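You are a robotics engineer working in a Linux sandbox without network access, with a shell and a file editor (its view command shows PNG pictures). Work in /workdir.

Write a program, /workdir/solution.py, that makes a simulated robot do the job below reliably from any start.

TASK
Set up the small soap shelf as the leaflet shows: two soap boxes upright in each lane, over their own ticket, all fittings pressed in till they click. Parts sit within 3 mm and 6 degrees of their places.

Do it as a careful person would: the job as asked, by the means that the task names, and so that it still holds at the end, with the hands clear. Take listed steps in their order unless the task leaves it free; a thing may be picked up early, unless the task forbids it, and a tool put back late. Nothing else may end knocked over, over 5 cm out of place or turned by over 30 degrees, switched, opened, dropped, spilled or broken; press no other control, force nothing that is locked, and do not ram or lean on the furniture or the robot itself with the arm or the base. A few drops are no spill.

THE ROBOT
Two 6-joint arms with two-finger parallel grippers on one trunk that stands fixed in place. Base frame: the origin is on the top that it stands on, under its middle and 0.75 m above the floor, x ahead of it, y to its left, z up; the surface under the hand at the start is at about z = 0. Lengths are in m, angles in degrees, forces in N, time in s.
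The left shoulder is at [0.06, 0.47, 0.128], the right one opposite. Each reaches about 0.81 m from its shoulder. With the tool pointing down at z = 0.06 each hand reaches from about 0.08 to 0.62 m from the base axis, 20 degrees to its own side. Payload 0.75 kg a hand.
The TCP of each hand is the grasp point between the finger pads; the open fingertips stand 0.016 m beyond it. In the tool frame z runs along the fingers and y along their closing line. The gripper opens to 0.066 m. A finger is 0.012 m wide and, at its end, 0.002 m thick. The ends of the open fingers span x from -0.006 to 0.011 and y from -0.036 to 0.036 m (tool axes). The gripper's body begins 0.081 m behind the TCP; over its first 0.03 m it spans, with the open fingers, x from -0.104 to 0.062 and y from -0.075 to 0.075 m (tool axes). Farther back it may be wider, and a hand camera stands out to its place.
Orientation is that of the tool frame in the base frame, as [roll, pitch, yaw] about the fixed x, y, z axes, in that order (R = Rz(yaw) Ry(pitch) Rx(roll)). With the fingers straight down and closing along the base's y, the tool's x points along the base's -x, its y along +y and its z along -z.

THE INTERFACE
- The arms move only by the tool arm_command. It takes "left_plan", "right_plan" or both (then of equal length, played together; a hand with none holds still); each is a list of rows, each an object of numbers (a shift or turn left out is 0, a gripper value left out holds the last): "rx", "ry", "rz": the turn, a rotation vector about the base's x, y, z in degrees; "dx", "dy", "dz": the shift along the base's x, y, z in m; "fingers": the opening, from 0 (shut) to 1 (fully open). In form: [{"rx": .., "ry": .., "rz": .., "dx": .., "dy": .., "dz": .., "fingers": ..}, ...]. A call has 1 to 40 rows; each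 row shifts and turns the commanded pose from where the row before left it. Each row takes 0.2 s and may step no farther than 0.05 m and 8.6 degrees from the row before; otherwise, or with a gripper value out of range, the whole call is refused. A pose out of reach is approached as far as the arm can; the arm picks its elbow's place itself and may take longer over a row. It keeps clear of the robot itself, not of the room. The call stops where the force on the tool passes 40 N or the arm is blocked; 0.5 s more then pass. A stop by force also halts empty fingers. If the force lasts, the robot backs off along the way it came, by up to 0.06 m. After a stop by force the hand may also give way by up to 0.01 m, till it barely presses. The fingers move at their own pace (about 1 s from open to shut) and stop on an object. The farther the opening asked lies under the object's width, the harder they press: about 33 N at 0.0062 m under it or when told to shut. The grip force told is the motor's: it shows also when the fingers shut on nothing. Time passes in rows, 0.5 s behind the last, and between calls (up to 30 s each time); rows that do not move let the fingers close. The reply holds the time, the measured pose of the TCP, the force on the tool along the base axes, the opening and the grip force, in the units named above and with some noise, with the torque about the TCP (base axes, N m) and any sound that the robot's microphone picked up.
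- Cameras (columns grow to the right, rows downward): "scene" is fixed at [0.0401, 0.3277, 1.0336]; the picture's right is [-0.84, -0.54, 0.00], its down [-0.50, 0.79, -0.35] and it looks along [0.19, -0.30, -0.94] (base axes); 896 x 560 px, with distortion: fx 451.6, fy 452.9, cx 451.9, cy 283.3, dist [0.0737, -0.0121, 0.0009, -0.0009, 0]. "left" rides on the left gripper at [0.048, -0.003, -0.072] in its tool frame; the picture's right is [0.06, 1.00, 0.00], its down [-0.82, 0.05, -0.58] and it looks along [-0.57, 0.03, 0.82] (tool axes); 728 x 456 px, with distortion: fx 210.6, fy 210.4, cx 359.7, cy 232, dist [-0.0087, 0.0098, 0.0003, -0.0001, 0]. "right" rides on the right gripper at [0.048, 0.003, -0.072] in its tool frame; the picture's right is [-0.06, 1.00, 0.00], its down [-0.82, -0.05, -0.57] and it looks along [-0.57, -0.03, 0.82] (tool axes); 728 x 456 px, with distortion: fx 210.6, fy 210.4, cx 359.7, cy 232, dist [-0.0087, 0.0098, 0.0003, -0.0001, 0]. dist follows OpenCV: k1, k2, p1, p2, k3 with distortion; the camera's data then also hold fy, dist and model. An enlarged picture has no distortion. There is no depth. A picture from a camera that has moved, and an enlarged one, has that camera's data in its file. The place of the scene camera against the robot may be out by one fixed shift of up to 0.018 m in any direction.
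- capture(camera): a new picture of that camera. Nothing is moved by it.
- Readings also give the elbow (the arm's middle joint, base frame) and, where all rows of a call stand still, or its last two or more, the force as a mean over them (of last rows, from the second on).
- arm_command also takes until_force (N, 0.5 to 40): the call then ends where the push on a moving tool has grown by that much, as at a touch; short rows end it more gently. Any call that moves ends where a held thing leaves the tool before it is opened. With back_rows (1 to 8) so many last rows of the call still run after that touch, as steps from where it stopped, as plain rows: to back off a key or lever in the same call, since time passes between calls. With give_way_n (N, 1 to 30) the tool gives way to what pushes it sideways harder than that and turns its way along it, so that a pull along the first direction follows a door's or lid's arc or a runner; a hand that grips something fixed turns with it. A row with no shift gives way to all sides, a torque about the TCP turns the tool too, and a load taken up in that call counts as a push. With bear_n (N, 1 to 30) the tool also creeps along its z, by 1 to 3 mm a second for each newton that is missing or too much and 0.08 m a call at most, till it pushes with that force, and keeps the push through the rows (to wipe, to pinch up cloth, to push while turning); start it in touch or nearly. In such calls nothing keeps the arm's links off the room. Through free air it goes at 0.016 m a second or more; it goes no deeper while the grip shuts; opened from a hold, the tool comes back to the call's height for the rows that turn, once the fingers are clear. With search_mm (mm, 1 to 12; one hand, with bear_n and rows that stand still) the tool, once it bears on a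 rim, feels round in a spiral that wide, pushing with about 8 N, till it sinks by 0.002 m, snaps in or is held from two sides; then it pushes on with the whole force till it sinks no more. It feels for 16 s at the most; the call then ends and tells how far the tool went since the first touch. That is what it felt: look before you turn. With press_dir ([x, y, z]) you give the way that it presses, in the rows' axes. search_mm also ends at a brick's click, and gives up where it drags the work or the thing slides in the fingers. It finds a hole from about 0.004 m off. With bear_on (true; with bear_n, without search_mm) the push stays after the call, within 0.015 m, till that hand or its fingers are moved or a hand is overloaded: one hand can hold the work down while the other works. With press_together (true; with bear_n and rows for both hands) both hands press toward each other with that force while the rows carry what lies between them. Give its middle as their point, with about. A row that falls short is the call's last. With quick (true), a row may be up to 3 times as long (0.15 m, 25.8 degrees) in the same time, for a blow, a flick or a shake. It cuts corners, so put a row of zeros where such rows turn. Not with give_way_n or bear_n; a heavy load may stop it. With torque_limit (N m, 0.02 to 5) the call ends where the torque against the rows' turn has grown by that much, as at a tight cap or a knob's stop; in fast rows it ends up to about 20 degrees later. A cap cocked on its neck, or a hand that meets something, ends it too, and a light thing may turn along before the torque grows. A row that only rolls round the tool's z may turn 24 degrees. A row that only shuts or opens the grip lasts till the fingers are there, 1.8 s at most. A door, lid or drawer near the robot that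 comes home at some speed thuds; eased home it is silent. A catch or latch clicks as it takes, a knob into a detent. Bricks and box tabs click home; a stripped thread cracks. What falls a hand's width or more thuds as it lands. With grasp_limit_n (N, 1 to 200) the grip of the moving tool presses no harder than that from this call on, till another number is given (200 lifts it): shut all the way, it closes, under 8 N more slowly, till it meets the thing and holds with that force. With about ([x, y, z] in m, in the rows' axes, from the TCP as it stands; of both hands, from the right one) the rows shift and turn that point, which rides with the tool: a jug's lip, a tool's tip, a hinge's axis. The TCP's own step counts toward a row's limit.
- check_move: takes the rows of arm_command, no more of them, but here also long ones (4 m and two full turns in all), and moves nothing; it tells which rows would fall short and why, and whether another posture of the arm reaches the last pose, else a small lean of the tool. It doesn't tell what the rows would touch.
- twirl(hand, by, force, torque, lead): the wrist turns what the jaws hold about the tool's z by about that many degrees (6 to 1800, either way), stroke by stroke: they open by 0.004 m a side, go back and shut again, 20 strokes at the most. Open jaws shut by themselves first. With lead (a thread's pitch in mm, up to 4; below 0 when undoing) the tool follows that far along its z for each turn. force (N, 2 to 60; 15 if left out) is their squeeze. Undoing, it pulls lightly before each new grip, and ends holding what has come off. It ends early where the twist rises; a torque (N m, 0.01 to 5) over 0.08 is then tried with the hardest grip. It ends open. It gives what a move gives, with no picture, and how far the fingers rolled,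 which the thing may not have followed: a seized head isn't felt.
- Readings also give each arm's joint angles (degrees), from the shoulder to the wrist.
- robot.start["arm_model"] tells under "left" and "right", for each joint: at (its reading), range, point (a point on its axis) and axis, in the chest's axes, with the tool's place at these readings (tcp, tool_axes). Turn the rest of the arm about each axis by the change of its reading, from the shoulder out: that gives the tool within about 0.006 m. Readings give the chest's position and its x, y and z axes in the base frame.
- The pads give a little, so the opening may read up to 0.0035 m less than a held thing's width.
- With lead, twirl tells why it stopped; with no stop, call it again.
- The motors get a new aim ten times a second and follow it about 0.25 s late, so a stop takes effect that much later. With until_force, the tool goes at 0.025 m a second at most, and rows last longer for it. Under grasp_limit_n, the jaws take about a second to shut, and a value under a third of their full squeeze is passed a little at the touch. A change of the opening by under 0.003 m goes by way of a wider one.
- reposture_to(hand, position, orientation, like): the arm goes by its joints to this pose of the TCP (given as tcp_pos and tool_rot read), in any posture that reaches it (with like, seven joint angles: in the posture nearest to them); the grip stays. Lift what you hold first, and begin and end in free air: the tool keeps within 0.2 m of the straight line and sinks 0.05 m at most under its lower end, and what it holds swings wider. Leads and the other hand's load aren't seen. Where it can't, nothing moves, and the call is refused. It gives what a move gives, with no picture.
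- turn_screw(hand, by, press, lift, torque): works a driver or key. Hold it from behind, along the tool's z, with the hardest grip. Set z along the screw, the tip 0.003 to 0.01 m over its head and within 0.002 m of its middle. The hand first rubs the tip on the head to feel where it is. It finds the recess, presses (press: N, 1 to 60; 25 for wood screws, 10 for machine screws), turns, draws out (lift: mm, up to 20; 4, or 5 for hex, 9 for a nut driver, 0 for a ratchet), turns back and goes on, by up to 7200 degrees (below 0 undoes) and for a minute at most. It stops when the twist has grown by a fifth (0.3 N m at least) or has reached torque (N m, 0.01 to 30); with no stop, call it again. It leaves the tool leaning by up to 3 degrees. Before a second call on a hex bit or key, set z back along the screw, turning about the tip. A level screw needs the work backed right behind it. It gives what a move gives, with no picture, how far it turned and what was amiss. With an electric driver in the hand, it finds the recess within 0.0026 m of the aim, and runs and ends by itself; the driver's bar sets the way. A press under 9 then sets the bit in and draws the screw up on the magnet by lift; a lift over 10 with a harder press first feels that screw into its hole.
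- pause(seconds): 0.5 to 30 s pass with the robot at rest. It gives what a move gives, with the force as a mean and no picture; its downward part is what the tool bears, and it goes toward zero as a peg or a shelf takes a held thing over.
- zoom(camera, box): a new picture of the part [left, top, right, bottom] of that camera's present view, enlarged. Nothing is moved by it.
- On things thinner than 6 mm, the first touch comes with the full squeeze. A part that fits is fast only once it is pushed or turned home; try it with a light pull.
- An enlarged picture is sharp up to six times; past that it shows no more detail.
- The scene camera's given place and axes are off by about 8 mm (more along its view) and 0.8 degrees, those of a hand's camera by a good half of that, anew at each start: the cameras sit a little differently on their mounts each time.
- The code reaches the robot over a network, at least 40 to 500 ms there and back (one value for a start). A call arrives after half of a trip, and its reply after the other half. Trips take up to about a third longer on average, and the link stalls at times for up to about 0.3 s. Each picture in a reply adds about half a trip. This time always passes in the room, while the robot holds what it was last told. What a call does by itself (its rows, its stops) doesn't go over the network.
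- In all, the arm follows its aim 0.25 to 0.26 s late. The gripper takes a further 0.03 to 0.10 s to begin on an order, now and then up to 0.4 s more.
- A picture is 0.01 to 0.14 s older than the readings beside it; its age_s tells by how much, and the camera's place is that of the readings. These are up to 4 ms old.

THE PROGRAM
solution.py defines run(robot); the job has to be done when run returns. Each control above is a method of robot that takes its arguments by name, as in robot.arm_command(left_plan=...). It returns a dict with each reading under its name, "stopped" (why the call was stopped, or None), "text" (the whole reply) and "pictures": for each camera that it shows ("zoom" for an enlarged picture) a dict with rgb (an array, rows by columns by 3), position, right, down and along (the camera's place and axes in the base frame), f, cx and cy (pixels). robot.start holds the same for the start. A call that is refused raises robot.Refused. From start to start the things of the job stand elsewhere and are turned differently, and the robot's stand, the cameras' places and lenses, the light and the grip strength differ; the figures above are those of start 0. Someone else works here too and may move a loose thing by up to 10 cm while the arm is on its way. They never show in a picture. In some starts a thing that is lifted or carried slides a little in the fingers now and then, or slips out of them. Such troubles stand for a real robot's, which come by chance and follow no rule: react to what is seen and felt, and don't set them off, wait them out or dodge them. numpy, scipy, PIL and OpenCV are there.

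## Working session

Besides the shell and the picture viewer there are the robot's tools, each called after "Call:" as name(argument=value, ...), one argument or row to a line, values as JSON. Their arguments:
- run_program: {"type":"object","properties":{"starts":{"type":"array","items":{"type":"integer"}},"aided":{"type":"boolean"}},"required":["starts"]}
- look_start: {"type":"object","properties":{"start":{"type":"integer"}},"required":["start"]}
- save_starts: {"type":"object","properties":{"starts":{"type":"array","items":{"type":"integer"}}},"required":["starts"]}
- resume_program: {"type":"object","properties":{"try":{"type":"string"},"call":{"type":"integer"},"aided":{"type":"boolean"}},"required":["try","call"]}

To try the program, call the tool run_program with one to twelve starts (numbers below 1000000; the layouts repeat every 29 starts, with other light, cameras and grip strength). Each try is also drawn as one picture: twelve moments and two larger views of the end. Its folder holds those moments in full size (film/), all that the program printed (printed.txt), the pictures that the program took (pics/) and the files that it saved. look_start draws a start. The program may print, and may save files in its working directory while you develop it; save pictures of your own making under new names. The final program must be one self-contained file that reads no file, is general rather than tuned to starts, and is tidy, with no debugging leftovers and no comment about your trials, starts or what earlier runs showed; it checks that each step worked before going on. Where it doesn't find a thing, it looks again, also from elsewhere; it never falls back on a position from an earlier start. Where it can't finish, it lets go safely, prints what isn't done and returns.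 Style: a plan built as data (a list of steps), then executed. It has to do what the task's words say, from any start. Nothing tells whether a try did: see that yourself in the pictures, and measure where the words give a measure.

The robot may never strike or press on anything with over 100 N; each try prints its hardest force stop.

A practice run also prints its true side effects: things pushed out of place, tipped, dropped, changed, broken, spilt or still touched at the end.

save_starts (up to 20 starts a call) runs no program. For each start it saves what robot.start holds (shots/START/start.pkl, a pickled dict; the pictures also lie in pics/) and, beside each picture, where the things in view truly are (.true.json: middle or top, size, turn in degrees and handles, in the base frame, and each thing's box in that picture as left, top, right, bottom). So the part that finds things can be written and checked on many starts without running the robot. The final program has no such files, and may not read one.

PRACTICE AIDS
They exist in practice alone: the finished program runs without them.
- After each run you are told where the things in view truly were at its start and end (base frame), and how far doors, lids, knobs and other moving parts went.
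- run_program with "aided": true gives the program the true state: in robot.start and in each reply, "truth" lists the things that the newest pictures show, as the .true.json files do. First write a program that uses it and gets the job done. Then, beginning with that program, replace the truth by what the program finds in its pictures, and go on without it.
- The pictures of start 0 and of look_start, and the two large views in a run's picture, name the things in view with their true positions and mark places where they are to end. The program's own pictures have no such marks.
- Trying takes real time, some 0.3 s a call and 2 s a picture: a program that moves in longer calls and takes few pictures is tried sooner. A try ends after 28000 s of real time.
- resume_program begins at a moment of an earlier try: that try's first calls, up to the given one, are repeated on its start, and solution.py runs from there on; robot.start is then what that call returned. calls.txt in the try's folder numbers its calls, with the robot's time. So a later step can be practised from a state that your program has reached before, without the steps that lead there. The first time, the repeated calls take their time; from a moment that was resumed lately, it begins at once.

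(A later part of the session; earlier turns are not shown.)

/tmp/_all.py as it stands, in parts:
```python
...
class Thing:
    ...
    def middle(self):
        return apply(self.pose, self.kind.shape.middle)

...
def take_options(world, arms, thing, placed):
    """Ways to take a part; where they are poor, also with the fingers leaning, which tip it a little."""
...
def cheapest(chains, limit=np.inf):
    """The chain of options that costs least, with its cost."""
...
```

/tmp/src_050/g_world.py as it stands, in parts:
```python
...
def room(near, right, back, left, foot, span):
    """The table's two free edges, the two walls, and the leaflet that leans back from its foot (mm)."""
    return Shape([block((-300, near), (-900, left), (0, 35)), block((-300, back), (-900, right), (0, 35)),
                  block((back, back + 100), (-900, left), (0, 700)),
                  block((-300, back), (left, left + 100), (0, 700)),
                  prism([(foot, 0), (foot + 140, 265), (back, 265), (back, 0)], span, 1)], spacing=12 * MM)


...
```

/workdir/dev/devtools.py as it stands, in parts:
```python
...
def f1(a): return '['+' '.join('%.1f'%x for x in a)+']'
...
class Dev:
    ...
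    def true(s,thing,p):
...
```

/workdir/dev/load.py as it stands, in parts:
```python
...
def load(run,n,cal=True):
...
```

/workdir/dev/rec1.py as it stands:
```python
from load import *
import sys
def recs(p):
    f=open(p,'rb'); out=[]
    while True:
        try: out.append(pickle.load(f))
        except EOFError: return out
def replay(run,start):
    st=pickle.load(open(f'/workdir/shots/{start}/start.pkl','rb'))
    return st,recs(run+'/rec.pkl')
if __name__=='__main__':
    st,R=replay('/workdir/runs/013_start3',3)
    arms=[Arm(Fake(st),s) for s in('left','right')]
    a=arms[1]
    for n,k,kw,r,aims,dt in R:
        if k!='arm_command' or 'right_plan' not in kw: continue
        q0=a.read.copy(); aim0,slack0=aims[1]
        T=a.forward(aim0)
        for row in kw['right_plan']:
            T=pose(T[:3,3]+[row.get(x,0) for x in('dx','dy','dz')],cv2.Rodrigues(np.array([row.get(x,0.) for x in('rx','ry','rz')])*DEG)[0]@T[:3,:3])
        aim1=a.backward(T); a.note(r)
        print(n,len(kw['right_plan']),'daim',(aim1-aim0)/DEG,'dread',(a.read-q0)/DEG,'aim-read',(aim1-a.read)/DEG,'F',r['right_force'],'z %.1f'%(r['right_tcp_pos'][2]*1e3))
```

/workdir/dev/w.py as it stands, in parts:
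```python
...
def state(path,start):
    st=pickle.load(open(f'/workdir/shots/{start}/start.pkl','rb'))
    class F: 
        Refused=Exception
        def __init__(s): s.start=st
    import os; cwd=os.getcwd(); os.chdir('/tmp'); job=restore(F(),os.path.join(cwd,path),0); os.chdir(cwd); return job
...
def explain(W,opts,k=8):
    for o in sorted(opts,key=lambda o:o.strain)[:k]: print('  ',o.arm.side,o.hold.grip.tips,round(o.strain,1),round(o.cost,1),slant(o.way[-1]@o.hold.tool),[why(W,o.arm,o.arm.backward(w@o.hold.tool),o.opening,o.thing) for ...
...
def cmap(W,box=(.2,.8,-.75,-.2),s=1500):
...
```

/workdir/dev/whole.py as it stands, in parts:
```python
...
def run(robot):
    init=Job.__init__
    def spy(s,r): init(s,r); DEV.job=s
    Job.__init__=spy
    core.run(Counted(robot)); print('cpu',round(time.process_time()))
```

Call:
run_program(
  starts=[49,50,51,52,53,54,55,56,57],
)

```text
start 49: the program ran to its end; ended at 1022 s after 537 calls; force stops 0; side effects: none; picture: runs/051_start49/film.png
truly, at the start (base frame, m): slotted shelf base middle [0.249, 0.073, 0.011], turned -168.0 degrees; lavender soap box middle [0.221, -0.269, 0.026], turned 1.0 degrees; lavender soap box middle [0.345, -0.198, 0.026], turned 153.0 degrees; olive soap box middle [0.424, -0.364, 0.026], turned -177.0 degrees; olive soap box middle [0.128, -0.291, 0.026], turned -57.0 degrees; orange soap box middle [0.261, -0.374, 0.026], turned 179.0 degrees; orange soap box middle [0.471, -0.215, 0.026], turned -79.0 degrees; lane divider middle [0.382, 0.254, 0.023], turned -105.0 degrees; lane divider middle [0.414, 0.45, 0.023], turned 180.0 degrees; lane divider middle [0.148, 0.263, 0.023], turned 82.0 degrees; lane divider middle [0.589, 0.542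, 0.023], turned 51.0 degrees; front fence middle [0.418, 0.326, 0.014], turned -96.0 degrees; back stop middle [0.467, 0.092, 0.028], turned 168.0 degrees; lavender price ticket middle [0.498, 0.196, 0.016], turned -66.0 degrees; front fence middle [0.338, 0.479, 0.014], turned -55.0 degrees; back stop middle [0.267, 0.492, 0.028], turned 22.0 degrees
truly, at the end (base frame, m): slotted shelf base middle [0.249, 0.073, 0.011], turned -168.0 degrees; lavender soap box middle [0.328, 0.108, 0.047], turned 12.0 degrees; lavender soap box middle [0.335, 0.078, 0.047], turned -169.0 degrees; olive soap box middle [0.252, 0.059, 0.047], turned -167.0 degrees; olive soap box middle [0.245, 0.091, 0.047], turned 13.0 degrees; orange soap box middle [0.164, 0.072, 0.047], turned -168.0 degrees; orange soap box middle [0.171, 0.042, 0.047], turned -167.0 degrees; lane divider middle [0.375, 0.087, 0.037], turned -167.0 degrees; lane divider middle [0.129, 0.032, 0.037], turned -168.0 degrees; lane divider middle [0.211, 0.051, 0.037], turned 12.0 degrees; lane divider middle [0.293, 0.069, 0.037], turned 12.0 degrees; front fence middle [0.323, 0.127, 0.028], turned 12.0 degrees; back stop middle [0.177, 0.012, 0.042], turned -168.0 degrees; lavender price ticket middle [0.317, 0.155, 0.03], turned -167.0 degrees; front fence middle [0.241, 0.109, 0.028], turned -168.0 degrees; back stop middle [0.341, 0.048, 0.042], turned -168.0 degrees
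20 of 20 parts are in place.
cpu 104

start 50: the program ran to its end; ended at 1267 s after 651 calls; force stops 0; side effects: none; picture: runs/051_start50/film.png
truly, at the start (base frame, m): slotted shelf base middle [0.373, 0.04, 0.011], turned -88.0 degrees; lavender soap box middle [0.121, 0.065, 0.026], turned -108.0 degrees; lavender soap box middle [0.151, -0.138, 0.026], turned -6.0 degrees; olive soap box middle [0.073, -0.227, 0.026], turned 167.0 degrees; olive soap box middle [0.338, -0.198, 0.026], turned 32.0 degrees; orange soap box middle [0.199, -0.269, 0.026], turned -64.0 degrees; orange soap box middle [0.286, -0.311, 0.026], turned -164.0 degrees; lane divider middle [0.293, 0.267, 0.023], turned -95.0 degrees; lane divider middle [0.262, 0.447, 0.023], turned 135.0 degrees; lane divider middle [0.491, 0.536, 0.023], turned -96.0 degrees; lane divider middle [0.389, 0.331, 0.023], turned 167.0 degrees; front fence middle [0.448, 0.35, 0.014], turned -107.0 degrees; back stop middle [0.167, 0.187, 0.028], turned 6.0 degrees; lavender price ticket middle [0.359, 0.225, 0.016], turned -176.0 degrees; front fence middle [0.354, 0.493, 0.014], turned -57.0 degrees; back stop middle [0.632, 0.432, 0.028], turned 113.0 degrees
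truly, at the end (base frame, m): slotted shelf base middle [0.373, 0.04, 0.011], turned -88.0 degrees; lavender soap box middle [0.352, 0.123, 0.047], turned -88.0 degrees; lavender soap box middle [0.383, 0.124, 0.047], turned 92.0 degrees; olive soap box middle [0.387, 0.041, 0.047], turned 92.0 degrees; olive soap box middle [0.354, 0.039, 0.047], turned -89.0 degrees; orange soap box middle [0.389, -0.043, 0.047], turned -89.0 degrees; orange soap box middle [0.356, -0.044, 0.047], turned -88.0 degrees; lane divider middle [0.385, 0.082, 0.037], turned -88.0 degrees; lane divider middle [0.39, -0.086, 0.037], turned 92.0 degrees; lane divider middle [0.383, 0.166, 0.037], turned -88.0 degrees; lane divider middle [0.388, -0.002, 0.037], turned 92.0 degrees; front fence middle [0.339, -0.045, 0.028], turned 92.0 degrees; back stop middle [0.417, 0.041, 0.042], turned -88.0 degrees; lavender price ticket middle [0.305, 0.122, 0.03], turned -88.0 degrees; front fence middle [0.337, 0.039, 0.028], turned -89.0 degrees; back stop middle [0.419, -0.043, 0.042], turned -88.0 degrees
At the orange box at 84, -18 mm on the base: stopped in row 1 (right hand): the held thing left the tool.
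At the lavender box at -84, 13.5 mm on the base: stopped in row 5 (left hand): the held thing left the tool.
At the olive box at 0, 13.5 mm on the base: stopped in row 14 (right hand): the held thing left the tool.
At the olive box at 0, 13.5 mm on the base: the olive box has slid in the fingers.
20 of 20 parts are in place.
cpu 147

start 51: the program ran to its end; ended at 1330 s after 625 calls; force stops 0; side effects: none; picture: runs/051_start51/film.png
truly, at the start (base frame, m): slotted shelf base middle [0.378, 0.05, 0.011], turned -90.0 degrees; lavender soap box middle [0.501, -0.294, 0.026], turned 78.0 degrees; lavender soap box middle [0.325, -0.243, 0.026], turned -112.0 degrees; olive soap box middle [0.486, -0.165, 0.026], turned -63.0 degrees; olive soap box middle [0.402, -0.189, 0.026], turned 116.0 degrees; orange soap box middle [0.287, -0.356, 0.026], turned -163.0 degrees; orange soap box middle [0.135, -0.148, 0.026], turned 82.0 degrees; lane divider middle [0.276, 0.32, 0.023], turned 85.0 degrees; lane divider middle [0.119, 0.175, 0.023], turned 144.0 degrees; lane divider middle [0.415, 0.404, 0.023], turned -73.0 degrees; lane divider middle [0.38, 0.236, 0.023], turned 84.0 degrees; front fence middle [0.548, 0.399, 0.014], turned 151.0 degrees; back stop middle [0.507, 0.185, 0.028], turned -180.0 degrees; lavender price ticket middle [0.535, 0.331, 0.016], turned 100.0 degrees; front fence middle [0.282, 0.405, 0.014], turned -156.0 degrees; back stop middle [0.406, 0.313, 0.028], turned 33.0 degrees
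truly, at the end (base frame, m): slotted shelf base middle [0.378, 0.05, 0.011], turned -90.0 degrees; lavender soap box middle [0.393, 0.133, 0.047], turned 91.0 degrees; lavender soap box middle [0.36, 0.134, 0.047], turned -90.0 degrees; olive soap box middle [0.391, 0.05, 0.047], turned -91.0 degrees; olive soap box middle [0.359, 0.051, 0.047], turned -90.0 degrees; orange soap box middle [0.391, -0.034, 0.047], turned 90.0 degrees; orange soap box middle [0.359, -0.033, 0.047], turned 90.0 degrees; lane divider middle [0.392, 0.092, 0.037], turned 90.0 degrees; lane divider middle [0.392, -0.076, 0.037], turned 90.0 degrees; lane divider middle [0.392, 0.176, 0.037], turned -90.0 degrees; lane divider middle [0.392, 0.008, 0.037], turned -90.0 degrees; front fence middle [0.342, 0.134, 0.028], turned 90.0 degrees; back stop middle [0.422, 0.134, 0.042], turned -90.0 degrees; lavender price ticket middle [0.313, 0.134, 0.03], turned -90.0 degrees; front fence middle [0.342, 0.05, 0.028], turned 90.0 degrees; back stop middle [0.422, 0.05, 0.042], turned -90.0 degrees
20 of 20 parts are in place.
cpu 120

start 52: the program ran to its end; ended at 763 s after 282 calls; force stops 0; side effects: none; picture: runs/051_start52/film.png
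truly, at the start (base frame, m): slotted shelf base middle [0.378, 0.15, 0.011], turned -90.0 degrees; lavender soap box middle [0.126, -0.072, 0.026], turned -82.0 degrees; lavender soap box middle [0.385, -0.188, 0.026], turned 136.0 degrees; olive soap box middle [0.58, -0.2, 0.026], turned 104.0 degrees; olive soap box middle [0.283, -0.203, 0.026], turned 2.0 degrees; orange soap box middle [0.369, -0.049, 0.026], turned 169.0 degrees; orange soap box middle [0.2, 0.017, 0.026], turned -20.0 degrees; lane divider middle [0.213, 0.329, 0.023], turned -83.0 degrees; lane divider middle [0.391, 0.38, 0.023], turned 110.0 degrees; lane divider middle [0.256, 0.636, 0.023], turned -105.0 degrees; lane divider middle [0.214, 0.569, 0.023], turned -103.0 degrees; front fence middle [0.617, 0.401, 0.014], turned -169.0 degrees; back stop middle [0.646, 0.473, 0.028], turned -107.0 degrees; lavender price ticket middle [0.507, 0.212, 0.016], turned 50.0 degrees; front fence middle [0.493, 0.493, 0.014], turned -77.0 degrees; back stop middle [0.387, 0.669, 0.028], turned -60.0 degrees
truly, at the end (base frame, m): slotted shelf base middle [0.378, 0.15, 0.011], turned -90.0 degrees; lavender soap box middle [0.126, -0.072, 0.026], turned -82.0 degrees; lavender soap box middle [0.385, -0.188, 0.026], turned 136.0 degrees; olive soap box middle [0.58, -0.2, 0.026], turned 104.0 degrees; olive soap box middle [0.283, -0.203, 0.026], turned 2.0 degrees; orange soap box middle [0.369, -0.049, 0.026], turned 169.0 degrees; orange soap box middle [0.2, 0.017, 0.026], turned -20.0 degrees; lane divider middle [0.392, 0.192, 0.037], turned 90.0 degrees; lane divider middle [0.392, 0.276, 0.037], turned 90.0 degrees; lane divider middle [0.392, 0.024, 0.037], turned 90.0 degrees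; lane divider middle [0.392, 0.108, 0.037], turned -90.0 degrees; front fence middle [0.617, 0.401, 0.014], turned -169.0 degrees; back stop middle [0.646, 0.473, 0.028], turned -107.0 degrees; lavender price ticket middle [0.507, 0.212, 0.016], turned 50.0 degrees; front fence middle [0.342, 0.15, 0.028], turned -90.0 degrees; back stop middle [0.387, 0.669, 0.028], turned -60.0 degrees
At the front fence at 84, -36 mm on the base: no front fence can be brought to its place.
At the front fence at 84, -36 mm on the base: no front fence can be brought to its place.
At the front fence at 84, -36 mm on the base: no front fence can be brought to its place.
At the front fence at 84, -36 mm on the base: no front fence can be brought to its place.
At the front fence at 84, -36 mm on the base: no front fence can be brought to its place.
At the front fence at 84, -36 mm on the base: no front fence can be brought to its place.
At the front fence at 84, -36 mm on the base: no front fence can be brought to its place.
At the front fence at 84, -36 mm on the base: no front fence can be brought to its place.
At the front fence at 84, -36 mm on the base: no front fence can be brought to its place.
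At the front fence at 84, -36 mm on the base: no front fence can be brought to its place.
Giving up: the front fence at 84, -36 mm on the base could not be placed.
Not done: the front fence at 84, -36 mm on the base.
Not done: the lavender box at -84, -18 mm on the base.
Not done: the olive box at 0, -18 mm on the base.
Not done: the orange box at 84, -18 mm on the base.
Not done: the lavender box at -84, 13.5 mm on the base.
Not done: the olive box at 0, 13.5 mm on the base.
Not done: the orange box at 84, 13.5 mm on the base.
Not done: the back stop at -84, 44.4 mm on the base.
Not done: the back stop at 0, 44.4 mm on the base.
Not done: the back stop at 84, 44.4 mm on the base.
Not done: the lavender ticket at -84, -64.7 mm on the base.
Not done: the olive ticket at 0, -64.7 mm on the base.
Not done: the orange ticket at 84, -64.7 mm on the base.
Not done: the flag at 134, -65 mm on the base.
6 of 20 parts are in place.
cpu 254

start 53: the program ran to its end; ended at 1137 s after 650 calls; force stops 0; side effects: none; picture: runs/051_start53/film.png
truly, at the start (base frame, m): slotted shelf base middle [0.378, 0.0, 0.011], turned -90.0 degrees; lavender soap box middle [0.123, -0.213, 0.026], turned -67.0 degrees; lavender soap box middle [0.29, -0.315, 0.026], turned -109.0 degrees; olive soap box middle [0.498, -0.152, 0.026], turned -88.0 degrees; olive soap box middle [0.17, -0.114, 0.026], turned -140.0 degrees; orange soap box middle [0.397, -0.261, 0.026], turned -172.0 degrees; orange soap box middle [0.2, -0.33, 0.026], turned 128.0 degrees; lane divider middle [0.384, 0.207, 0.023], turned 108.0 degrees; lane divider middle [0.578, 0.321, 0.023], turned 168.0 degrees; lane divider middle [0.448, 0.281, 0.023], turned -79.0 degrees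; lane divider middle [0.393, 0.482, 0.023], turned 170.0 degrees; front fence middle [0.351, 0.332, 0.014], turned -84.0 degrees; back stop middle [0.226, 0.461, 0.028], turned -62.0 degrees; lavender price ticket middle [0.3, -0.23, 0.016], turned -149.0 degrees; front fence middle [0.477, 0.36, 0.014], turned -156.0 degrees; back stop middle [0.206, 0.175, 0.028], turned 30.0 degrees
truly, at the end (base frame, m): slotted shelf base middle [0.378, 0.0, 0.011], turned -90.0 degrees; lavender soap box middle [0.392, 0.084, 0.047], turned -89.0 degrees; lavender soap box middle [0.359, 0.083, 0.047], turned 90.0 degrees; olive soap box middle [0.358, 0.0, 0.047], turned -90.0 degrees; olive soap box middle [0.392, 0.0, 0.047], turned -90.0 degrees; orange soap box middle [0.359, -0.084, 0.047], turned -90.0 degrees; orange soap box middle [0.392, -0.085, 0.047], turned 90.0 degrees; lane divider middle [0.392, 0.042, 0.037], turned 90.0 degrees; lane divider middle [0.392, -0.126, 0.037], turned -90.0 degrees; lane divider middle [0.392, 0.126, 0.037], turned -90.0 degrees; lane divider middle [0.392, -0.042, 0.037], turned 90.0 degrees; front fence middle [0.342, -0.084, 0.028], turned 90.0 degrees; back stop middle [0.422, -0.084, 0.042], turned -90.0 degrees; lavender price ticket middle [0.313, 0.084, 0.03], turned -90.0 degrees; front fence middle [0.342, 0.0, 0.028], turned 90.0 degrees; back stop middle [0.422, 0.084, 0.042], turned -90.0 degrees
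20 of 20 parts are in place.
cpu 103

start 54: the program ran to its end; ended at 1018 s after 605 calls; force stops 0; side effects: none; picture: runs/051_start54/film.png
truly, at the start (base frame, m): slotted shelf base middle [0.278, 0.1, 0.011], turned -90.0 degrees; lavender soap box middle [0.134, -0.196, 0.026], turned -72.0 degrees; lavender soap box middle [0.157, -0.313, 0.026], turned 77.0 degrees; olive soap box middle [0.245, -0.269, 0.026], turned 151.0 degrees; olive soap box middle [0.512, -0.217, 0.026], turned -118.0 degrees; orange soap box middle [0.114, -0.028, 0.026], turned -128.0 degrees; orange soap box middle [0.37, -0.142, 0.026], turned 143.0 degrees; lane divider middle [0.456, 0.365, 0.023], turned 86.0 degrees; lane divider middle [0.072, 0.166, 0.023], turned -135.0 degrees; lane divider middle [0.409, 0.606, 0.023], turned -106.0 degrees; lane divider middle [0.228, 0.461, 0.023], turned 2.0 degrees; front fence middle [0.566, 0.393, 0.014], turned -149.0 degrees; back stop middle [0.558, 0.492, 0.028], turned -100.0 degrees; lavender price ticket middle [0.407, 0.19, 0.016], turned -97.0 degrees; front fence middle [0.337, 0.329, 0.014], turned -81.0 degrees; back stop middle [0.432, 0.454, 0.028], turned 118.0 degrees
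truly, at the end (base frame, m): slotted shelf base middle [0.278, 0.1, 0.011], turned -90.0 degrees; lavender soap box middle [0.261, 0.184, 0.047], turned -91.0 degrees; lavender soap box middle [0.292, 0.183, 0.047], turned 90.0 degrees; olive soap box middle [0.259, 0.101, 0.047], turned 90.0 degrees; olive soap box middle [0.292, 0.101, 0.047], turned -92.0 degrees; orange soap box middle [0.26, 0.015, 0.047], turned -90.0 degrees; orange soap box middle [0.292, 0.017, 0.047], turned -92.0 degrees; lane divider middle [0.292, -0.026, 0.037], turned 90.0 degrees; lane divider middle [0.292, 0.226, 0.037], turned -90.0 degrees; lane divider middle [0.292, 0.142, 0.037], turned -90.0 degrees; lane divider middle [0.292, 0.058, 0.037], turned 90.0 degrees; front fence middle [0.242, 0.016, 0.028], turned -90.0 degrees; back stop middle [0.322, 0.016, 0.042], turned -90.0 degrees; lavender price ticket middle [0.214, 0.184, 0.03], turned -90.0 degrees; front fence middle [0.242, 0.184, 0.028], turned -90.0 degrees; back stop middle [0.323, 0.1, 0.042], turned -90.0 degrees
At the front fence at 0, -36 mm on the base: the front fence is not where it was.
20 of 20 parts are in place.
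cpu 107

start 55: the program ran to its end; ended at 1108 s after 600 calls; force stops 1, the hardest at 40 N; side effects: none; picture: runs/051_start55/film.png
truly, at the start (base frame, m): slotted shelf base middle [0.334, -0.011, 0.011], turned -90.0 degrees; lavender soap box middle [0.165, -0.129, 0.026], turned 92.0 degrees; lavender soap box middle [0.292, -0.364, 0.026], turned -16.0 degrees; olive soap box middle [0.357, -0.245, 0.026], turned 165.0 degrees; olive soap box middle [0.476, -0.366, 0.026], turned 149.0 degrees; orange soap box middle [0.496, -0.28, 0.026], turned 90.0 degrees; orange soap box middle [0.061, -0.272, 0.026], turned -82.0 degrees; lane divider middle [0.169, 0.101, 0.023], turned 97.0 degrees; lane divider middle [0.272, 0.272, 0.023], turned -29.0 degrees; lane divider middle [0.434, 0.41, 0.023], turned 85.0 degrees; lane divider middle [0.299, 0.397, 0.023], turned -76.0 degrees; front fence middle [0.46, 0.545, 0.014], turned 102.0 degrees; back stop middle [0.448, 0.2, 0.028], turned -44.0 degrees; lavender price ticket middle [0.462, 0.13, 0.016], turned -77.0 degrees; front fence middle [0.134, 0.205, 0.014], turned -117.0 degrees; back stop middle [0.425, 0.322, 0.028], turned -7.0 degrees
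truly, at the end (base frame, m): slotted shelf base middle [0.334, -0.01, 0.011], turned -90.0 degrees; lavender soap box middle [0.317, 0.075, 0.047], turned 90.0 degrees; lavender soap box middle [0.348, 0.075, 0.047], turned 90.0 degrees; olive soap box middle [0.316, -0.009, 0.047], turned -90.0 degrees; olive soap box middle [0.349, -0.01, 0.047], turned 90.0 degrees; orange soap box middle [0.348, -0.094, 0.047], turned 90.0 degrees; orange soap box middle [0.317, -0.093, 0.047], turned -90.0 degrees; lane divider middle [0.349, -0.052, 0.037], turned -90.0 degrees; lane divider middle [0.349, -0.136, 0.037], turned -90.0 degrees; lane divider middle [0.348, 0.116, 0.037], turned 90.0 degrees; lane divider middle [0.348, 0.032, 0.037], turned -90.0 degrees; front fence middle [0.299, -0.094, 0.028], turned -90.0 degrees; back stop middle [0.378, 0.074, 0.042], turned -90.0 degrees; lavender price ticket middle [0.269, 0.073, 0.029], turned -90.0 degrees; front fence middle [0.298, -0.01, 0.028], turned -90.0 degrees; back stop middle [0.379, -0.01, 0.042], turned -90.0 degrees
At the front fence at -84, -36 mm on the base: the front fence has met the rim of its slot.
At the lavender box at -84, -18 mm on the base: the hand has met something on its way down.
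At the lavender box at -84, 13.5 mm on the base: the hand has met something on its way down.
At the lavender box at -84, 13.5 mm on the base: the hand has met something on its way down.
At the orange ticket at 84, -64.7 mm on the base: stopped in row 1 (right hand): the force on the tool passed its limit at 40 N (the readings are from after the stop).
At the orange ticket at 84, -64.7 mm on the base: the orange ticket gives way instead of going in.
20 of 20 parts are in place.
cpu 101

start 56: the program ran to its end; ended at 1168 s after 619 calls; force stops 0; side effects: none; picture: runs/051_start56/film.png
truly, at the start (base frame, m): slotted shelf base middle [0.328, 0.0, 0.011], turned -90.0 degrees; lavender soap box middle [0.478, -0.318, 0.026], turned -1.0 degrees; lavender soap box middle [0.065, -0.202, 0.026], turned -180.0 degrees; olive soap box middle [0.222, -0.296, 0.026], turned 68.0 degrees; olive soap box middle [0.149, -0.068, 0.026], turned -168.0 degrees; orange soap box middle [0.319, -0.331, 0.026], turned -176.0 degrees; orange soap box middle [0.298, -0.24, 0.026], turned -108.0 degrees; lane divider middle [0.453, 0.423, 0.023], turned -47.0 degrees; lane divider middle [0.25, 0.451, 0.023], turned -140.0 degrees; lane divider middle [0.3, 0.31, 0.023], turned -89.0 degrees; lane divider middle [0.288, 0.378, 0.023], turned -89.0 degrees; front fence middle [0.406, 0.217, 0.014], turned -101.0 degrees; back stop middle [0.231, 0.253, 0.028], turned -93.0 degrees; lavender price ticket middle [0.447, 0.043, 0.016], turned 77.0 degrees; front fence middle [0.342, 0.232, 0.014], turned -110.0 degrees; back stop middle [0.465, 0.332, 0.028], turned -119.0 degrees
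truly, at the end (base frame, m): slotted shelf base middle [0.328, 0.0, 0.011], turned -90.0 degrees; lavender soap box middle [0.309, 0.085, 0.047], turned 90.0 degrees; lavender soap box middle [0.341, 0.085, 0.047], turned -91.0 degrees; olive soap box middle [0.309, 0.0, 0.047], turned 90.0 degrees; olive soap box middle [0.342, 0.0, 0.047], turned -91.0 degrees; orange soap box middle [0.31, -0.083, 0.047], turned -90.0 degrees; orange soap box middle [0.341, -0.083, 0.047], turned -90.0 degrees; lane divider middle [0.342, 0.042, 0.037], turned -90.0 degrees; lane divider middle [0.342, -0.042, 0.037], turned 90.0 degrees; lane divider middle [0.342, 0.126, 0.037], turned -90.0 degrees; lane divider middle [0.342, -0.126, 0.037], turned 90.0 degrees; front fence middle [0.292, 0.084, 0.028], turned -90.0 degrees; back stop middle [0.372, 0.084, 0.042], turned -90.0 degrees; lavender price ticket middle [0.263, 0.084, 0.029], turned -90.0 degrees; front fence middle [0.292, 0.0, 0.028], turned -90.0 degrees; back stop middle [0.372, 0.0, 0.042], turned -90.0 degrees
At the divider at -126, 14 mm on the base: the divider has popped out again.
20 of 20 parts are in place.
cpu 108

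start 57: the program ran to its end; ended at 1459 s after 807 calls; force stops 0; side effects: none; picture: runs/051_start57/film.png
truly, at the start (base frame, m): slotted shelf base middle [0.237, 0.068, 0.011], turned -58.0 degrees; lavender soap box middle [0.396, -0.235, 0.026], turned 107.0 degrees; lavender soap box middle [0.614, -0.314, 0.026], turned 9.0 degrees; olive soap box middle [0.535, -0.232, 0.026], turned -131.0 degrees; olive soap box middle [0.237, -0.208, 0.026], turned 72.0 degrees; orange soap box middle [0.323, -0.207, 0.026], turned -85.0 degrees; orange soap box middle [0.326, -0.337, 0.026], turned -81.0 degrees; lane divider middle [0.175, 0.366, 0.023], turned -34.0 degrees; lane divider middle [0.665, 0.528, 0.023], turned 15.0 degrees; lane divider middle [0.286, 0.502, 0.023], turned 164.0 degrees; lane divider middle [0.399, 0.287, 0.023], turned -98.0 degrees; front fence middle [0.573, 0.402, 0.014], turned 39.0 degrees; back stop middle [0.349, 0.387, 0.028], turned -47.0 degrees; lavender price ticket middle [0.439, 0.116, 0.016], turned 94.0 degrees; front fence middle [0.505, 0.558, 0.014], turned 67.0 degrees; back stop middle [0.382, 0.46, 0.028], turned 42.0 degrees
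truly, at the end (base frame, m): slotted shelf base middle [0.237, 0.068, 0.011], turned -58.0 degrees; lavender soap box middle [0.178, 0.131, 0.047], turned -59.0 degrees; lavender soap box middle [0.206, 0.146, 0.047], turned 122.0 degrees; olive soap box middle [0.25, 0.076, 0.047], turned -59.0 degrees; olive soap box middle [0.221, 0.06, 0.047], turned 121.0 degrees; orange soap box middle [0.293, 0.005, 0.047], turned 121.0 degrees; orange soap box middle [0.265, -0.011, 0.047], turned -58.0 degrees; lane divider middle [0.271, 0.04, 0.037], turned 122.0 degrees; lane divider middle [0.315, -0.032, 0.037], turned -59.0 degrees; lane divider middle [0.227, 0.111, 0.037], turned -58.0 degrees; lane divider middle [0.183, 0.183, 0.037], turned 122.0 degrees; front fence middle [0.163, 0.121, 0.028], turned -58.0 degrees; back stop middle [0.231, 0.163, 0.042], turned -58.0 degrees; lavender price ticket middle [0.138, 0.106, 0.031], turned -59.0 degrees; front fence middle [0.251, -0.022, 0.028], turned 122.0 degrees; back stop middle [0.319, 0.02, 0.042], turned -58.0 degrees
At the divider at 42, 14 mm on the base: stopped in row 13 (left hand): the arm was blocked (arm near the robot's body).
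At the olive box at 0, 13.5 mm on the base: the olive box has slid in the fingers.
At the back stop at -84, 44.4 mm on the base: the back stop cannot be made out between the fingers.
At the back stop at -84, 44.4 mm on the base: the back stop has slid in the fingers.
At the flag at 134, -65 mm on the base: the flag has met the rim of its slot.
At the flag at 134, -65 mm on the base: the flag gives way instead of going in.
At the flag at 134, -65 mm on the base: the flag gives way instead of going in.
At the flag at 134, -65 mm on the base: the flag gives way instead of going in.
At the flag at 134, -65 mm on the base: the flag is not where it was.
At the flag at 134, -65 mm on the base: the flag gives way instead of going in.
At the flag at 134, -65 mm on the base: the flag gives way instead of going in.
At the flag at 134, -65 mm on the base: the hand has met something on its way down.
At the flag at 134, -65 mm on the base: the flag gives way instead of going in.
At the flag at 134, -65 mm on the base: the flag is not where it was.
Giving up: the flag at 134, -65 mm on the base could not be placed.
Not done: the flag at 134, -65 mm on the base.
19 of 20 parts are in place.
cpu 156
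```

```bash
cd /workdir; grep -n "^#\|TROUBLE\|world" runs/051_start52/log.txt | cut -c1-260 | head -40; ls runs/051_start52 | head -60
```

```text
1:#1 call 81 t=142 the divider at -126, 14 mm on the base left final from [395.3 377.8 23.0] tips (0, 0, 18) slant 5/5
15:#2 call 98 t=227 the divider at -42, 14 mm on the base left final from [217.3 326.7 23.0] tips (0, 0, 18) slant 5/5
35:#3 call 120 t=267 the divider at 42, 14 mm on the base left final from [217.7 569.2 23.0] tips (0, 0, 18) slant 15/15
50:#4 call 137 t=298 the divider at 126, 14 mm on the base left final from [258.0 638.0 23.0] tips (0, 0, 18) slant 20/20
67:#5 call 155 t=334 the front fence at -84, -36 mm on the base left final from [388.4 489.8 13.5] tips (0, 0, 11) slant 0/0
81:#6 call 171 t=365 the front fence at 0, -36 mm on the base left final from [496.7 491.1 13.5] tips (0, 0, 11) slant 0/0
96:  TROUBLE at call 188: no front fence can be brought to its place; open 22.1 tips [348.6 149.1 69.5]
97:  world: wanting [] []
98:  TROUBLE at call 198: no front fence can be brought to its place; open 65.9 tips [482.8 386.0 185.5]
99:  world: wanting [] []
100:  TROUBLE at call 208: no front fence can be brought to its place; open 65.9 tips [612.5 447.9 156.0]
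101:  world: wanting [] []
102:  TROUBLE at call 218: no front fence can be brought to its place; open 65.9 tips [585.7 545.6 172.0]
103:  world: wanting [] []
104:  TROUBLE at call 228: no front fence can be brought to its place; open 65.9 tips [500.2 312.6 181.8]
105:  world: wanting [] []
106:  TROUBLE at call 239: no front fence can be brought to its place; open 65.9 tips [466.6 475.5 158.9]
107:  world: wanting [] []
108:  TROUBLE at call 249: no front fence can be brought to its place; open 65.9 tips [597.3 520.8 182.4]
109:  world: wanting [] []
110:  TROUBLE at call 259: no front fence can be brought to its place; open 65.9 tips [586.2 368.7 154.1]
111:  world: wanting [] []
112:  TROUBLE at call 269: no front fence can be brought to its place; open 65.9 tips [498.4 412.7 178.1]
113:  world: wanting [] []
114:  TROUBLE at call 279: no front fence can be brought to its place; open 65.9 tips [481.1 388.5 185.9]
calls.txt
film
film.png
held108.pkl
held130.pkl
held147.pkl
held165.pkl
held181.pkl
held92.pkl
log.txt
pics
printed.txt
rec.pkl
solution.py
state120.pkl
state137.pkl
state155.pkl
state171.pkl
state81.pkl
state98.pkl
v01a.jpg
v01b.jpg
v02a.jpg
v02b.jpg
v03a.jpg
v03b.jpg
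v04a.jpg
v04b.jpg
v05a.jpg
v05b.jpg
v06a.jpg
v06b.jpg
```

View /workdir/runs/051_start52/film.png

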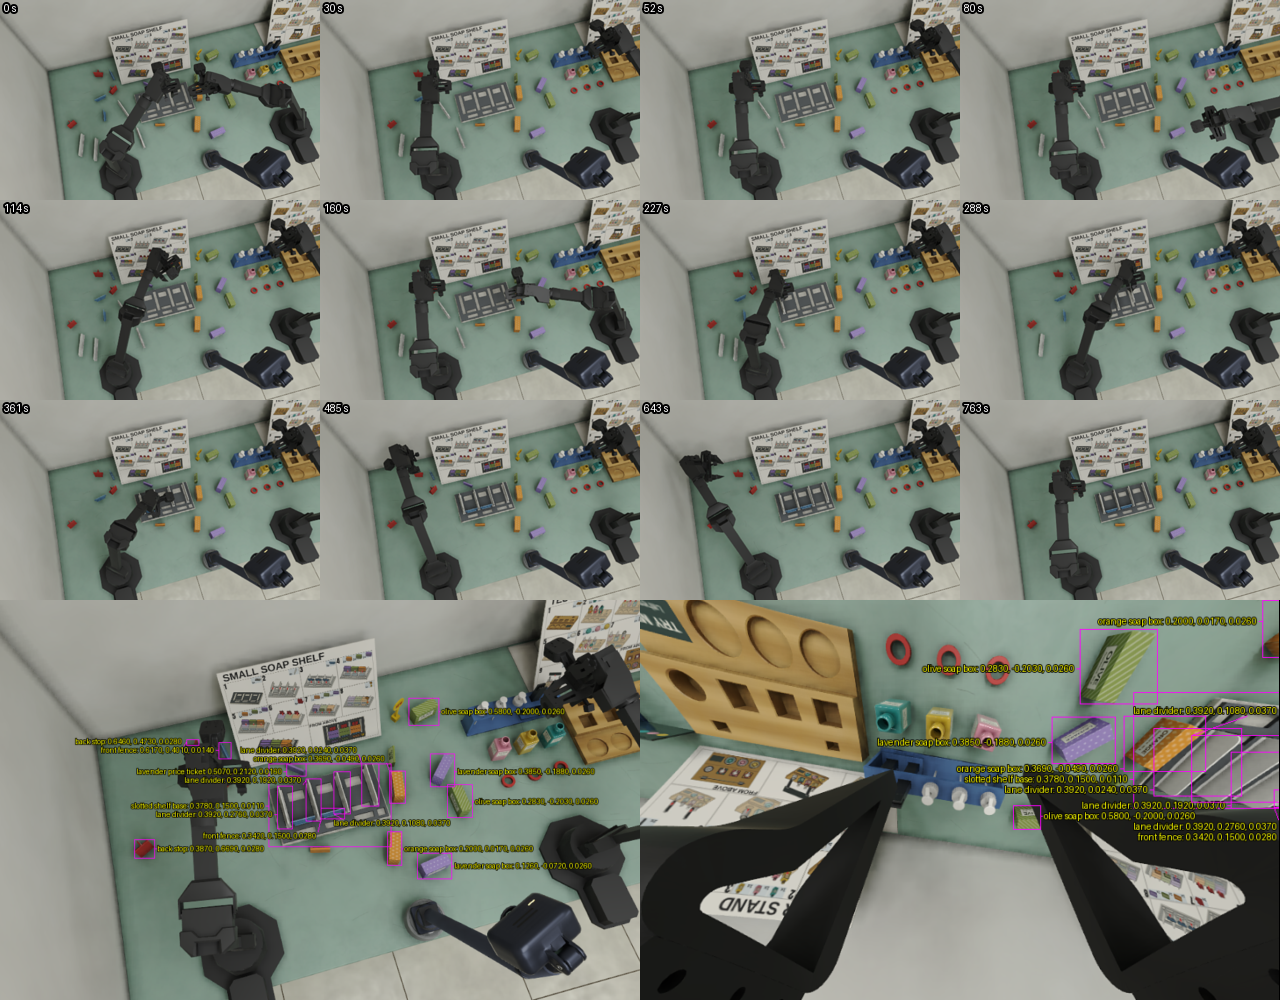

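```bash
cd /workdir/dev; cat > t112.py <<'EOF'
from w import *
for run,st,sv in(('../runs/051_start52','state171.pkl',23),('../runs/049_start23',None,23)):
    st=st or sorted(glob.glob(run+'/state*.pkl'),key=lambda f:int(f.split('state')[-1][:-4]))[5].split('/')[-1]
    job=state(run+'/'+st,sv); W=job.world
    f=[t for t in W.loose if t.kind is FENCE]; f=max(f,key=lambda t:t.middle[0]); print(run,st,f1(f.middle/MM),[f1(c/MM) for c in W.room.solids[0].corners[:0]])
    for c in(1,.7,.4):
        W.caution=c; o=take_options(W,job.arms,f,f.pose); print(c,len(o),cheapest([x] for x in o)[0])
    explain(W,o,8)
    cv2.imwrite(f'/tmp/cm{run[-2:]}.png',cmap(W,(.3,.85,0.,.75),1200))
a,b=cv2.imread('/tmp/cm52.png'),cv2.imread('/tmp/cm23.png'); cv2.imwrite('/tmp/cm.png',np.hstack([a,b]))
EOF
python3 t112.py; cat ../src/g_world.py; grep -n "^#" ../runs/049_start23/log.txt | sed -n 5,9p
```

```text
../runs/051_start52 state171.pkl [620.8 399.0 13.5] []
1 234 inf
0.7 234 inf
0.4 234 inf
   left (0, 0, 11) 0.3 inf 10 [[('fingers', 'room', -10), ('body0', 'room', -35), ('body2', 'room', 3), ('body3', 'room', -3)], [('fingers', 'room', -7), ('body0', 'room', -14), ('body2', 'room', 5), ('body3', 'room', 5)]]
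   left (0, 0, 11) 0.3 inf 5 [[('fingers', 'room', -10), ('body0', 'room', -37), ('body2', 'room', 6), ('body3', 'room', -3)], [('fingers', 'room', -7), ('body0', 'room', -22), ('body2', 'room', 6), ('body3', 'room', 2)]]
   left (0, 0, 11) 0.5 inf 15 [[('fingers', 'room', -10), ('body0', 'room', -27), ('body2', 'room', 2), ('body3', 'room', -2)], [('fingers', 'room', -7), ('body0', 'room', -6), ('body2', 'room', 3), ('body3', 'room', 12)]]
   left (-12, 0, 11) 0.5 inf 5 [[('fingers', 'room', -10), ('body0', 'room', -33), ('body2', 'room', 3), ('body3', 'room', -3)], [('fingers', 'room', -7), ('body0', 'room', -12), ('body2', 'room', 4), ('body3', 'room', 4)]]
   left (0, 0, 11) 0.6 inf 5 [[('fingers', 'room', -10), ('body0', 'room', -37), ('body3', 'room', -3)], [('fingers', 'room', -7), ('body0', 'room', -16), ('body3', 'room', 2)]]
   left (0, 0, 11) 0.6 inf 10 [[('fingers', 'room', -11), ('body0', 'room', -29), ('body3', 'room', -3)], [('fingers', 'room', -7), ('body0', 'room', -8), ('body3', 'room', 8)]]
   left (-12, 0, 11) 0.7 inf 10 [[('fingers', 'room', -11), ('body0', 'room', -25), ('body2', 'room', 2), ('body3', 'room', -2)], [('fingers', 'room', -7), ('body0', 'room', -4), ('body2', 'room', 3), ('body3', 'room', 12)]]
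   left (12, 0, 11) 0.7 inf 10 [[('fingers', 'room', -9), ('body0', 'room', -37), ('body2', 'room', 5), ('body3', 'room', -3)], [('fingers', 'room', -7), ('body0', 'room', -25), ('body2', 'room', 6), ('body3', 'room', 2)]]
../runs/049_start23 state191.pkl [621.4 397.8 13.5] []
1 235 inf
0.7 235 inf
0.4 235 7.178476635327952
   left (0, 0, 11) 0.3 inf 10 [[('fingers', 'room', -7), ('body0', 'room', -34), ('body2', 'room', 7), ('body3', 'room', 1)], [('fingers', 'room', -3), ('body0', 'room', -15), ('body2', 'room', 8), ('body3', 'room', 4)]]
   left (0, 0, 11) 0.3 inf 5 [[('fingers', 'room', -7), ('body0', 'room', -34), ('body2', 'room', 9), ('body3', 'room', 0)], [('fingers', 'room', -3), ('body0', 'room', -23), ('body2', 'room', 9), ('body3', 'room', 4)]]
   left (0, 0, 11) 0.5 inf 15 [[('fingers', 'room', -7), ('body0', 'room', -28), ('body2', 'room', 5), ('body3', 'room', 0)], [('fingers', 'room', -3), ('body0', 'room', -7), ('body2', 'room', 7), ('body3', 'room', 12)]]
   left (-12, 0, 11) 0.5 inf 5 [[('fingers', 'room', -7), ('body0', 'room', -34), ('body2', 'room', 7), ('body3', 'room', 1)], [('fingers', 'room', -3), ('body0', 'room', -13), ('body2', 'room', 8), ('body3', 'room', 4)]]
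   left (0, 0, 11) 0.5 inf 5 [[('fingers', 'room', -7), ('body0', 'room', -34), ('body2', 'room', 12), ('body3', 'room', 0)], [('fingers', 'room', -3), ('body0', 'room', -17), ('body3', 'room', 5)]]
   left (0, 0, 11) 0.6 inf 10 [[('fingers', 'room', -8), ('body0', 'room', -30), ('body3', 'room', 0)], [('fingers', 'room', -3), ('body0', 'room', -9), ('body3', 'room', 8)]]
   left (-12, 0, 11) 0.7 inf 10 [[('fingers', 'room', -8), ('body0', 'room', -25), ('body2', 'room', 5), ('body3', 'room', 0)], [('fingers', 'room', -3), ('body0', 'room', -4), ('body2', 'room', 7), ('body3', 'room', 10)]]
   left (12, 0, 11) 0.7 inf 10 [[('fingers', 'room', -6), ('body0', 'room', -34), ('body2', 'room', 8), ('body3', 'room', 0)], [('fingers', 'room', -4), ('body0', 'room', -25), ('body2', 'room', 9), ('body3', 'room', 4)]]
# ---------------------------------------------------------------- what stands on the table

CELL = 5 * MM
CELL_X, CELL_Y, CELL_Z = (np.arange(*span, CELL) for span in ((-0.06, 0.86), (-0.7, 0.86), (0, 0.15)))
CELLS = np.stack(np.meshgrid(CELL_X, CELL_Y, [0.0], indexing="ij"), -1)[:, :, 0]
STAND = Shape(
    [prism(arc((0, 0), 55, 0, 315, 8), (0, 60), 2), block((-200, 32), both(32), (0, 600))]
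    + [solid for y in both(SHOULDER[1] / MM) for solid in (
        prism(arc((SHOULDER[0] / MM, y), 108, 22.5, 337.5, 8), (0, 22), 2),
        prism(arc((SHOULDER[0] / MM, y), 96, 22.5, 337.5, 8), (0, 160), 2))], spacing=12 * MM)


def room(near, right, back, left, foot, span):
    """The table's two free edges, the two walls, and the leaflet that leans back from its foot (mm)."""
    return Shape([block((-300, near), (-900, left), (0, 35)), block((-300, back), (-900, right), (0, 35)),
                  block((back, back + 100), (-900, left), (0, 700)),
                  block((-300, back), (left, left + 100), (0, 700)),
                  prism([(foot, 0), (foot + 140, 265), (back, 265), (back, 0)], span, 1)], spacing=12 * MM)


def table_counts(views, points):
    """In how many pictures the table shows at each point, or behind it."""
    counts = np.zeros(points.shape[:-1], int)
    for view in views:
        pixels = view.project(points)
        near = np.linalg.norm(points - view.pose[:3, 3], axis=-1) < 0.7
        counts += near & view.sees(pixels) & pick_pixels(~grown(~view.mask("table"), 1), pixels)
    return counts


def bare_cells(views):
    return cv2.morphologyEx(np.uint8(table_counts(views, CELLS) > 0), cv2.MORPH_OPEN, np.ones((3, 3))) > 0


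class World:
    """The room, the base and the parts, as far as they are known."""

    def __init__(self):
        self.room = room(-30, -600, 630, 585, 440, (-300, 350))     # what is safe until it is seen
        self.base, self.things = None, []
        self.clutter = np.zeros((0, 3))
        self.caution = 1.0                                  # the share of the usual margins that is kept
        self.mishaps = []                                   # the tool's poses at which a move has failed

    @property
    def fixed(self):
        base = [] if self.base is None else [(BASE, self.base)]
        return [(self.room, np.eye(4)), (STAND, np.eye(4))] + base

    @property
    def loose(self):
        return [thing for thing in self.things if not thing.fitted]

    def near(self, point, besides=None, reach=0.2):
        return [thing for thing in self.things
                if thing is not besides and np.linalg.norm(thing.middle - point) < reach]

    def add(self, thing):
        """Take in a part that is found late, and so was taken for clutter."""
        self.things.append(thing)
        self.clutter = self.clutter[thing.kind.shape.distance(apply(inverse(thing.pose), self.clutter)) > 0.03]

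    def having(self, things):
        other = copy.copy(self)
        other.things = things
        return other

    def at_turn_of(self, kind):
        """The last step for a kind of part, and the world as it will be by then."""
        index = max(k for k, step in enumerate(PLAN) if step.kind is kind)
        left = [thing for thing in self.loose if any(step.kind is thing.kind for step in PLAN[index:])]
        return PLAN[index], self.having(
            left + [Thing(step.kind, self.base @ step.seat, True) for step in PLAN[:index]])

    def measure_room(self, views):
        """The walls and the leaflet stand where the bare table ends."""
        bare = bare_cells(views)
        across = np.where(bare, CELL_Y, 0)[(CELL_X > 0.25) & (CELL_X < 0.6)]
        right, left = np.median(across.min(1)) + 0.06, np.median(across.max(1))
        ends = np.where(bare, CELL_X[:, None], 0).max(0)
        within = (CELL_Y > -0.45) & (CELL_Y < left - 0.05)
        near = np.median(np.where(bare, CELL_X[:, None], 0).min(0)[within]) + 0.02
        back = np.percentile(ends[within], 75)
        short = np.r_[0, within & (ends < back - 0.1), 0]
        runs = np.flatnonzero(np.diff(short)).reshape(-1, 2)
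        first, last = max(runs, key=lambda run: run[1] - run[0], default=(0, 1))
        self.room = room(*np.array([near, right, back, left, np.percentile(ends[first:last], 70)]) / MM,
                         CELL_Y[[first, last]] / MM)

    def measure_clutter(self, views):
        """Whatever else hides the table is in the way too."""
        bodies = self.fixed + [thing.body for thing in self.things]
        hidden = np.zeros(CELLS.shape[:2], int)
        for view in views:
            pixels = view.project(CELLS)
            hidden += view.sees(pixels) & ~pick_pixels(grown(view.paint(bodies), 3), pixels)
        spots = CELLS[cv2.morphologyEx(np.uint8((hidden > 1) & ~bare_cells(views)), cv2.MORPH_OPEN,
                                       np.ones((2, 2))) > 0]
        for shape, placed in bodies:
            spots = spots[shape.distance(apply(inverse(placed), spots + (0, 0, CELL))) > 0.02]
        self.clutter = (spots[:, None] + CELL_Z[:, None] * (0, 0, 1)).reshape(-1, 3)
        self.carve(views)

    def carve(self, views):
        """There is no clutter where a view of the table passes, and none that floats."""
        points = self.clutter[table_counts(views, self.clutter) == 0]
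        cells = tuple(np.rint((points - CELLS[0, 0]) / CELL).astype(int).T)
        filled = np.zeros((len(CELL_X), len(CELL_Y), len(CELL_Z)), bool)
        filled[cells] = True
        heaps = label(filled, np.ones((3, 3, 3)))[0]
        self.clutter = points[np.isin(heaps[cells], heaps[..., 0])]

    def clearance(self, body, ignore=None, table=True):
        """How much room a placed shape has beyond the margin that each neighbour calls for."""
        shape, placed = body
        margins = zip(self.fixed, (10 * MM, 8 * MM, 1 * MM))
        margins = [*margins, *((thing.body, (1 if thing.fitted else 4) * MM)
                               for thing in self.things if thing is not ignore)]
        least = min(gap(body, other) - margin * self.caution for other, margin in margins)
        if table:
            least = min(least, apply(placed, shape.corners)[:, 2].min() - 2 * MM)
        near = self.clutter[(np.abs(self.clutter - placed[:3, 3]) < 0.2).all(1)]
        return min(least, shape.nearest(apply(inverse(placed), near), 0.03) - 6 * MM * self.caution)

    def arm_clearance(self, arm, q, opening, ignore=None, held=None):
        """The same for an arm, whose gripper must also keep off its links.

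        With held, the part that is ignored is in the hand, at that pose in the tool's frame."""
        tool, (elbow, corner) = arm.forward(q), arm.elbow(q)
        wrist = tool[:3, 3] - tool[:3, 2] * HAND
        links = np.vstack([np.linspace(arm.shoulder, elbow, 10),
                           np.linspace(elbow, wrist + unit(elbow - wrist) * 0.105, 8)])
        hand = gripper(opening)
        bodies = [(hand, tool)] + ([] if held is None else [(ignore.kind.shape, tool @ held)])
        return min(*(self.clearance(body, ignore) for body in bodies),
                   self.room.nearest(np.r_[links, [corner]], 0.1) - 0.045,
                   hand.nearest(apply(inverse(tool), links), 0.1) - 0.025)
75:#5 call 173 t=424 the front fence at -84, -36 mm on the base left final from [388.1 489.2 13.5] tips (0, 0, 11) slant 0/0
91:#6 call 191 t=459 the front fence at 0, -36 mm on the base left final from [498.5 489.4 13.5] tips (0, 0, 11) slant 0/0
106:#7 call 208 t=490 the front fence at 84, -36 mm on the base left RELAY to [140.0 220.0 0.0] from [621.4 397.8 13.5] tips (-12, 0, 11) slant 20/20
119:#8 call 225 t=550 the front fence at 84, -36 mm on the base left final from [140.0 220.0 13.5] tips (0, 0, 11) slant 0/0
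137:#9 call 245 t=581 the lavender box at -84, -18 mm on the base left final from [129.5 -73.9 25.9] tips (0, 0, 30) slant 5/5
```

```bash
cd /workdir/dev; cat > t113.py <<'EOF'
from w import *
import re
rows=[]
for run in sorted(glob.glob('../runs/0[45][1379]_*')):
    sts=sorted(glob.glob(run+'/state*.pkl'),key=lambda f:int(f.split('state')[-1][:-4]))
    if not sts: continue
    d=pickle.load(open(sts[0],'rb')); R=d['room']
    if len(R)<3: continue
    L=R[-1]/MM; back=R[-3][:,0].min()/MM; left=R[-2][:,1].min()/MM
    n=int(run.split('start')[1]); rows.append((n%29,n,L[:,0].min(),L[:,1].min(),L[:,1].max(),back,left))
for r in sorted(rows): print('layout %2d start %2d foot %4.0f span %5.0f %5.0f (w %3.0f) back %4.0f left %4.0f'%(*r[:5],r[4]-r[3],*r[5:]))
EOF
python3 t113.py; python3 - <<'EOF'
import json,glob
for f in glob.glob('/workdir/shots/23/pics/*scene.true.json')+glob.glob('/workdir/shots/23/*scene.true.json'):
    d=json.load(open(f)); T=d['things'] if isinstance(d,dict) else d
    print(set(t['name'] for t in T))
EOF
ls ../runs/051_start52/pics | tail -40 | tr '\n' ' '
```

```text
layout  0 start 58 foot  500 span  -200   225 (w 425) back  700 left  600
layout  1 start 59 foot  520 span  -175   245 (w 420) back  740 left  655
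layout  2 start 60 foot  535 span  -175   250 (w 425) back  735 left  660
layout  3 start 61 foot  545 span  -155   285 (w 440) back  745 left  655
layout  4 start 62 foot  555 span  -160   275 (w 435) back  750 left  650
layout  5 start 63 foot  550 span  -155   270 (w 425) back  745 left  655
layout  6 start 64 foot  550 span  -160   290 (w 450) back  745 left  660
layout  7 start 65 foot  545 span  -210   220 (w 430) back  745 left  605
layout  8 start 66 foot  495 span  -175   255 (w 430) back  695 left  600
layout  9 start 67 foot  555 span   -55   370 (w 425) back  745 left  755
layout 10 start 68 foot  500 span  -215   215 (w 430) back  700 left  600
layout 11 start 69 foot  555 span  -140   285 (w 425) back  745 left  655
layout 12 start 70 foot  545 span  -165   265 (w 430) back  750 left  650
layout 13 start 71 foot  550 span  -200   230 (w 430) back  740 left  605
layout 14 start 72 foot  550 span  -210   215 (w 425) back  750 left  605
layout 16 start 45 foot  555 span  -170   265 (w 435) back  745 left  653
layout 18 start 47 foot  495 span  -200   225 (w 425) back  685 left  615
layout 20 start 20 foot  550 span  -180   250 (w 430) back  745 left  655
layout 20 start 49 foot  550 span  -180   255 (w 435) back  745 left  655
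layout 21 start 21 foot  485 span   -20   415 (w 435) back  695 left  660
layout 21 start 50 foot  485 span   -20   400 (w 420) back  695 left  660
layout 22 start 22 foot  550 span  -155   275 (w 430) back  745 left  655
layout 22 start 51 foot  550 span  -155   280 (w 435) back  745 left  655
layout 23 start 23 foot  550 span   -60   360 (w 420) back  750 left  750
layout 23 start 52 foot  550 span   -60   365 (w 425) back  750 left  760
layout 24 start 24 foot  540 span  -180   245 (w 425) back  735 left  600
layout 24 start 53 foot  540 span  -175   245 (w 420) back  735 left  600
layout 25 start 25 foot  455 span  -110   315 (w 425) back  655 left  705
layout 25 start 54 foot  455 span  -105   320 (w 425) back  655 left  705
layout 26 start 26 foot  500 span  -220   215 (w 435) back  690 left  605
layout 26 start 55 foot  502 span  -220   210 (w 430) back  690 left  610
layout 27 start 27 foot  500 span  -195   230 (w 425) back  700 left  600
layout 27 start 56 foot  500 span  -195   235 (w 430) back  700 left  600
layout 28 start 28 foot  550 span  -170   260 (w 430) back  750 left  650
layout 28 start 57 foot  550 span  -165   260 (w 425) back  745 left  650
{'back stop', 'lavender price ticket', 'olive soap box', 'lavender soap box', 'lane divider', 'slotted shelf base', 'front fence', 'orange soap box'}
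270_left.json 270_left.png 272_left.json 272_left.png 274_left.json 274_left.png 276_left.json 276_left.png 281_left.json 281_left.png 283_left.json 283_left.png 285_left.json 285_left.png 287_left.json 287_left.png 292_left.json 292_left.png 294_left.json 294_left.png 296_left.json 296_left.png 298_left.json 298_left.png 303_left.json 303_left.png 305_left.json 305_left.png 307_left.json 307_left.png 309_left.json 309_left.png 314_left.json 314_left.png 316_left.json 316_left.png 318_left.json 318_left.png 320_left.json 320_left.png 
```

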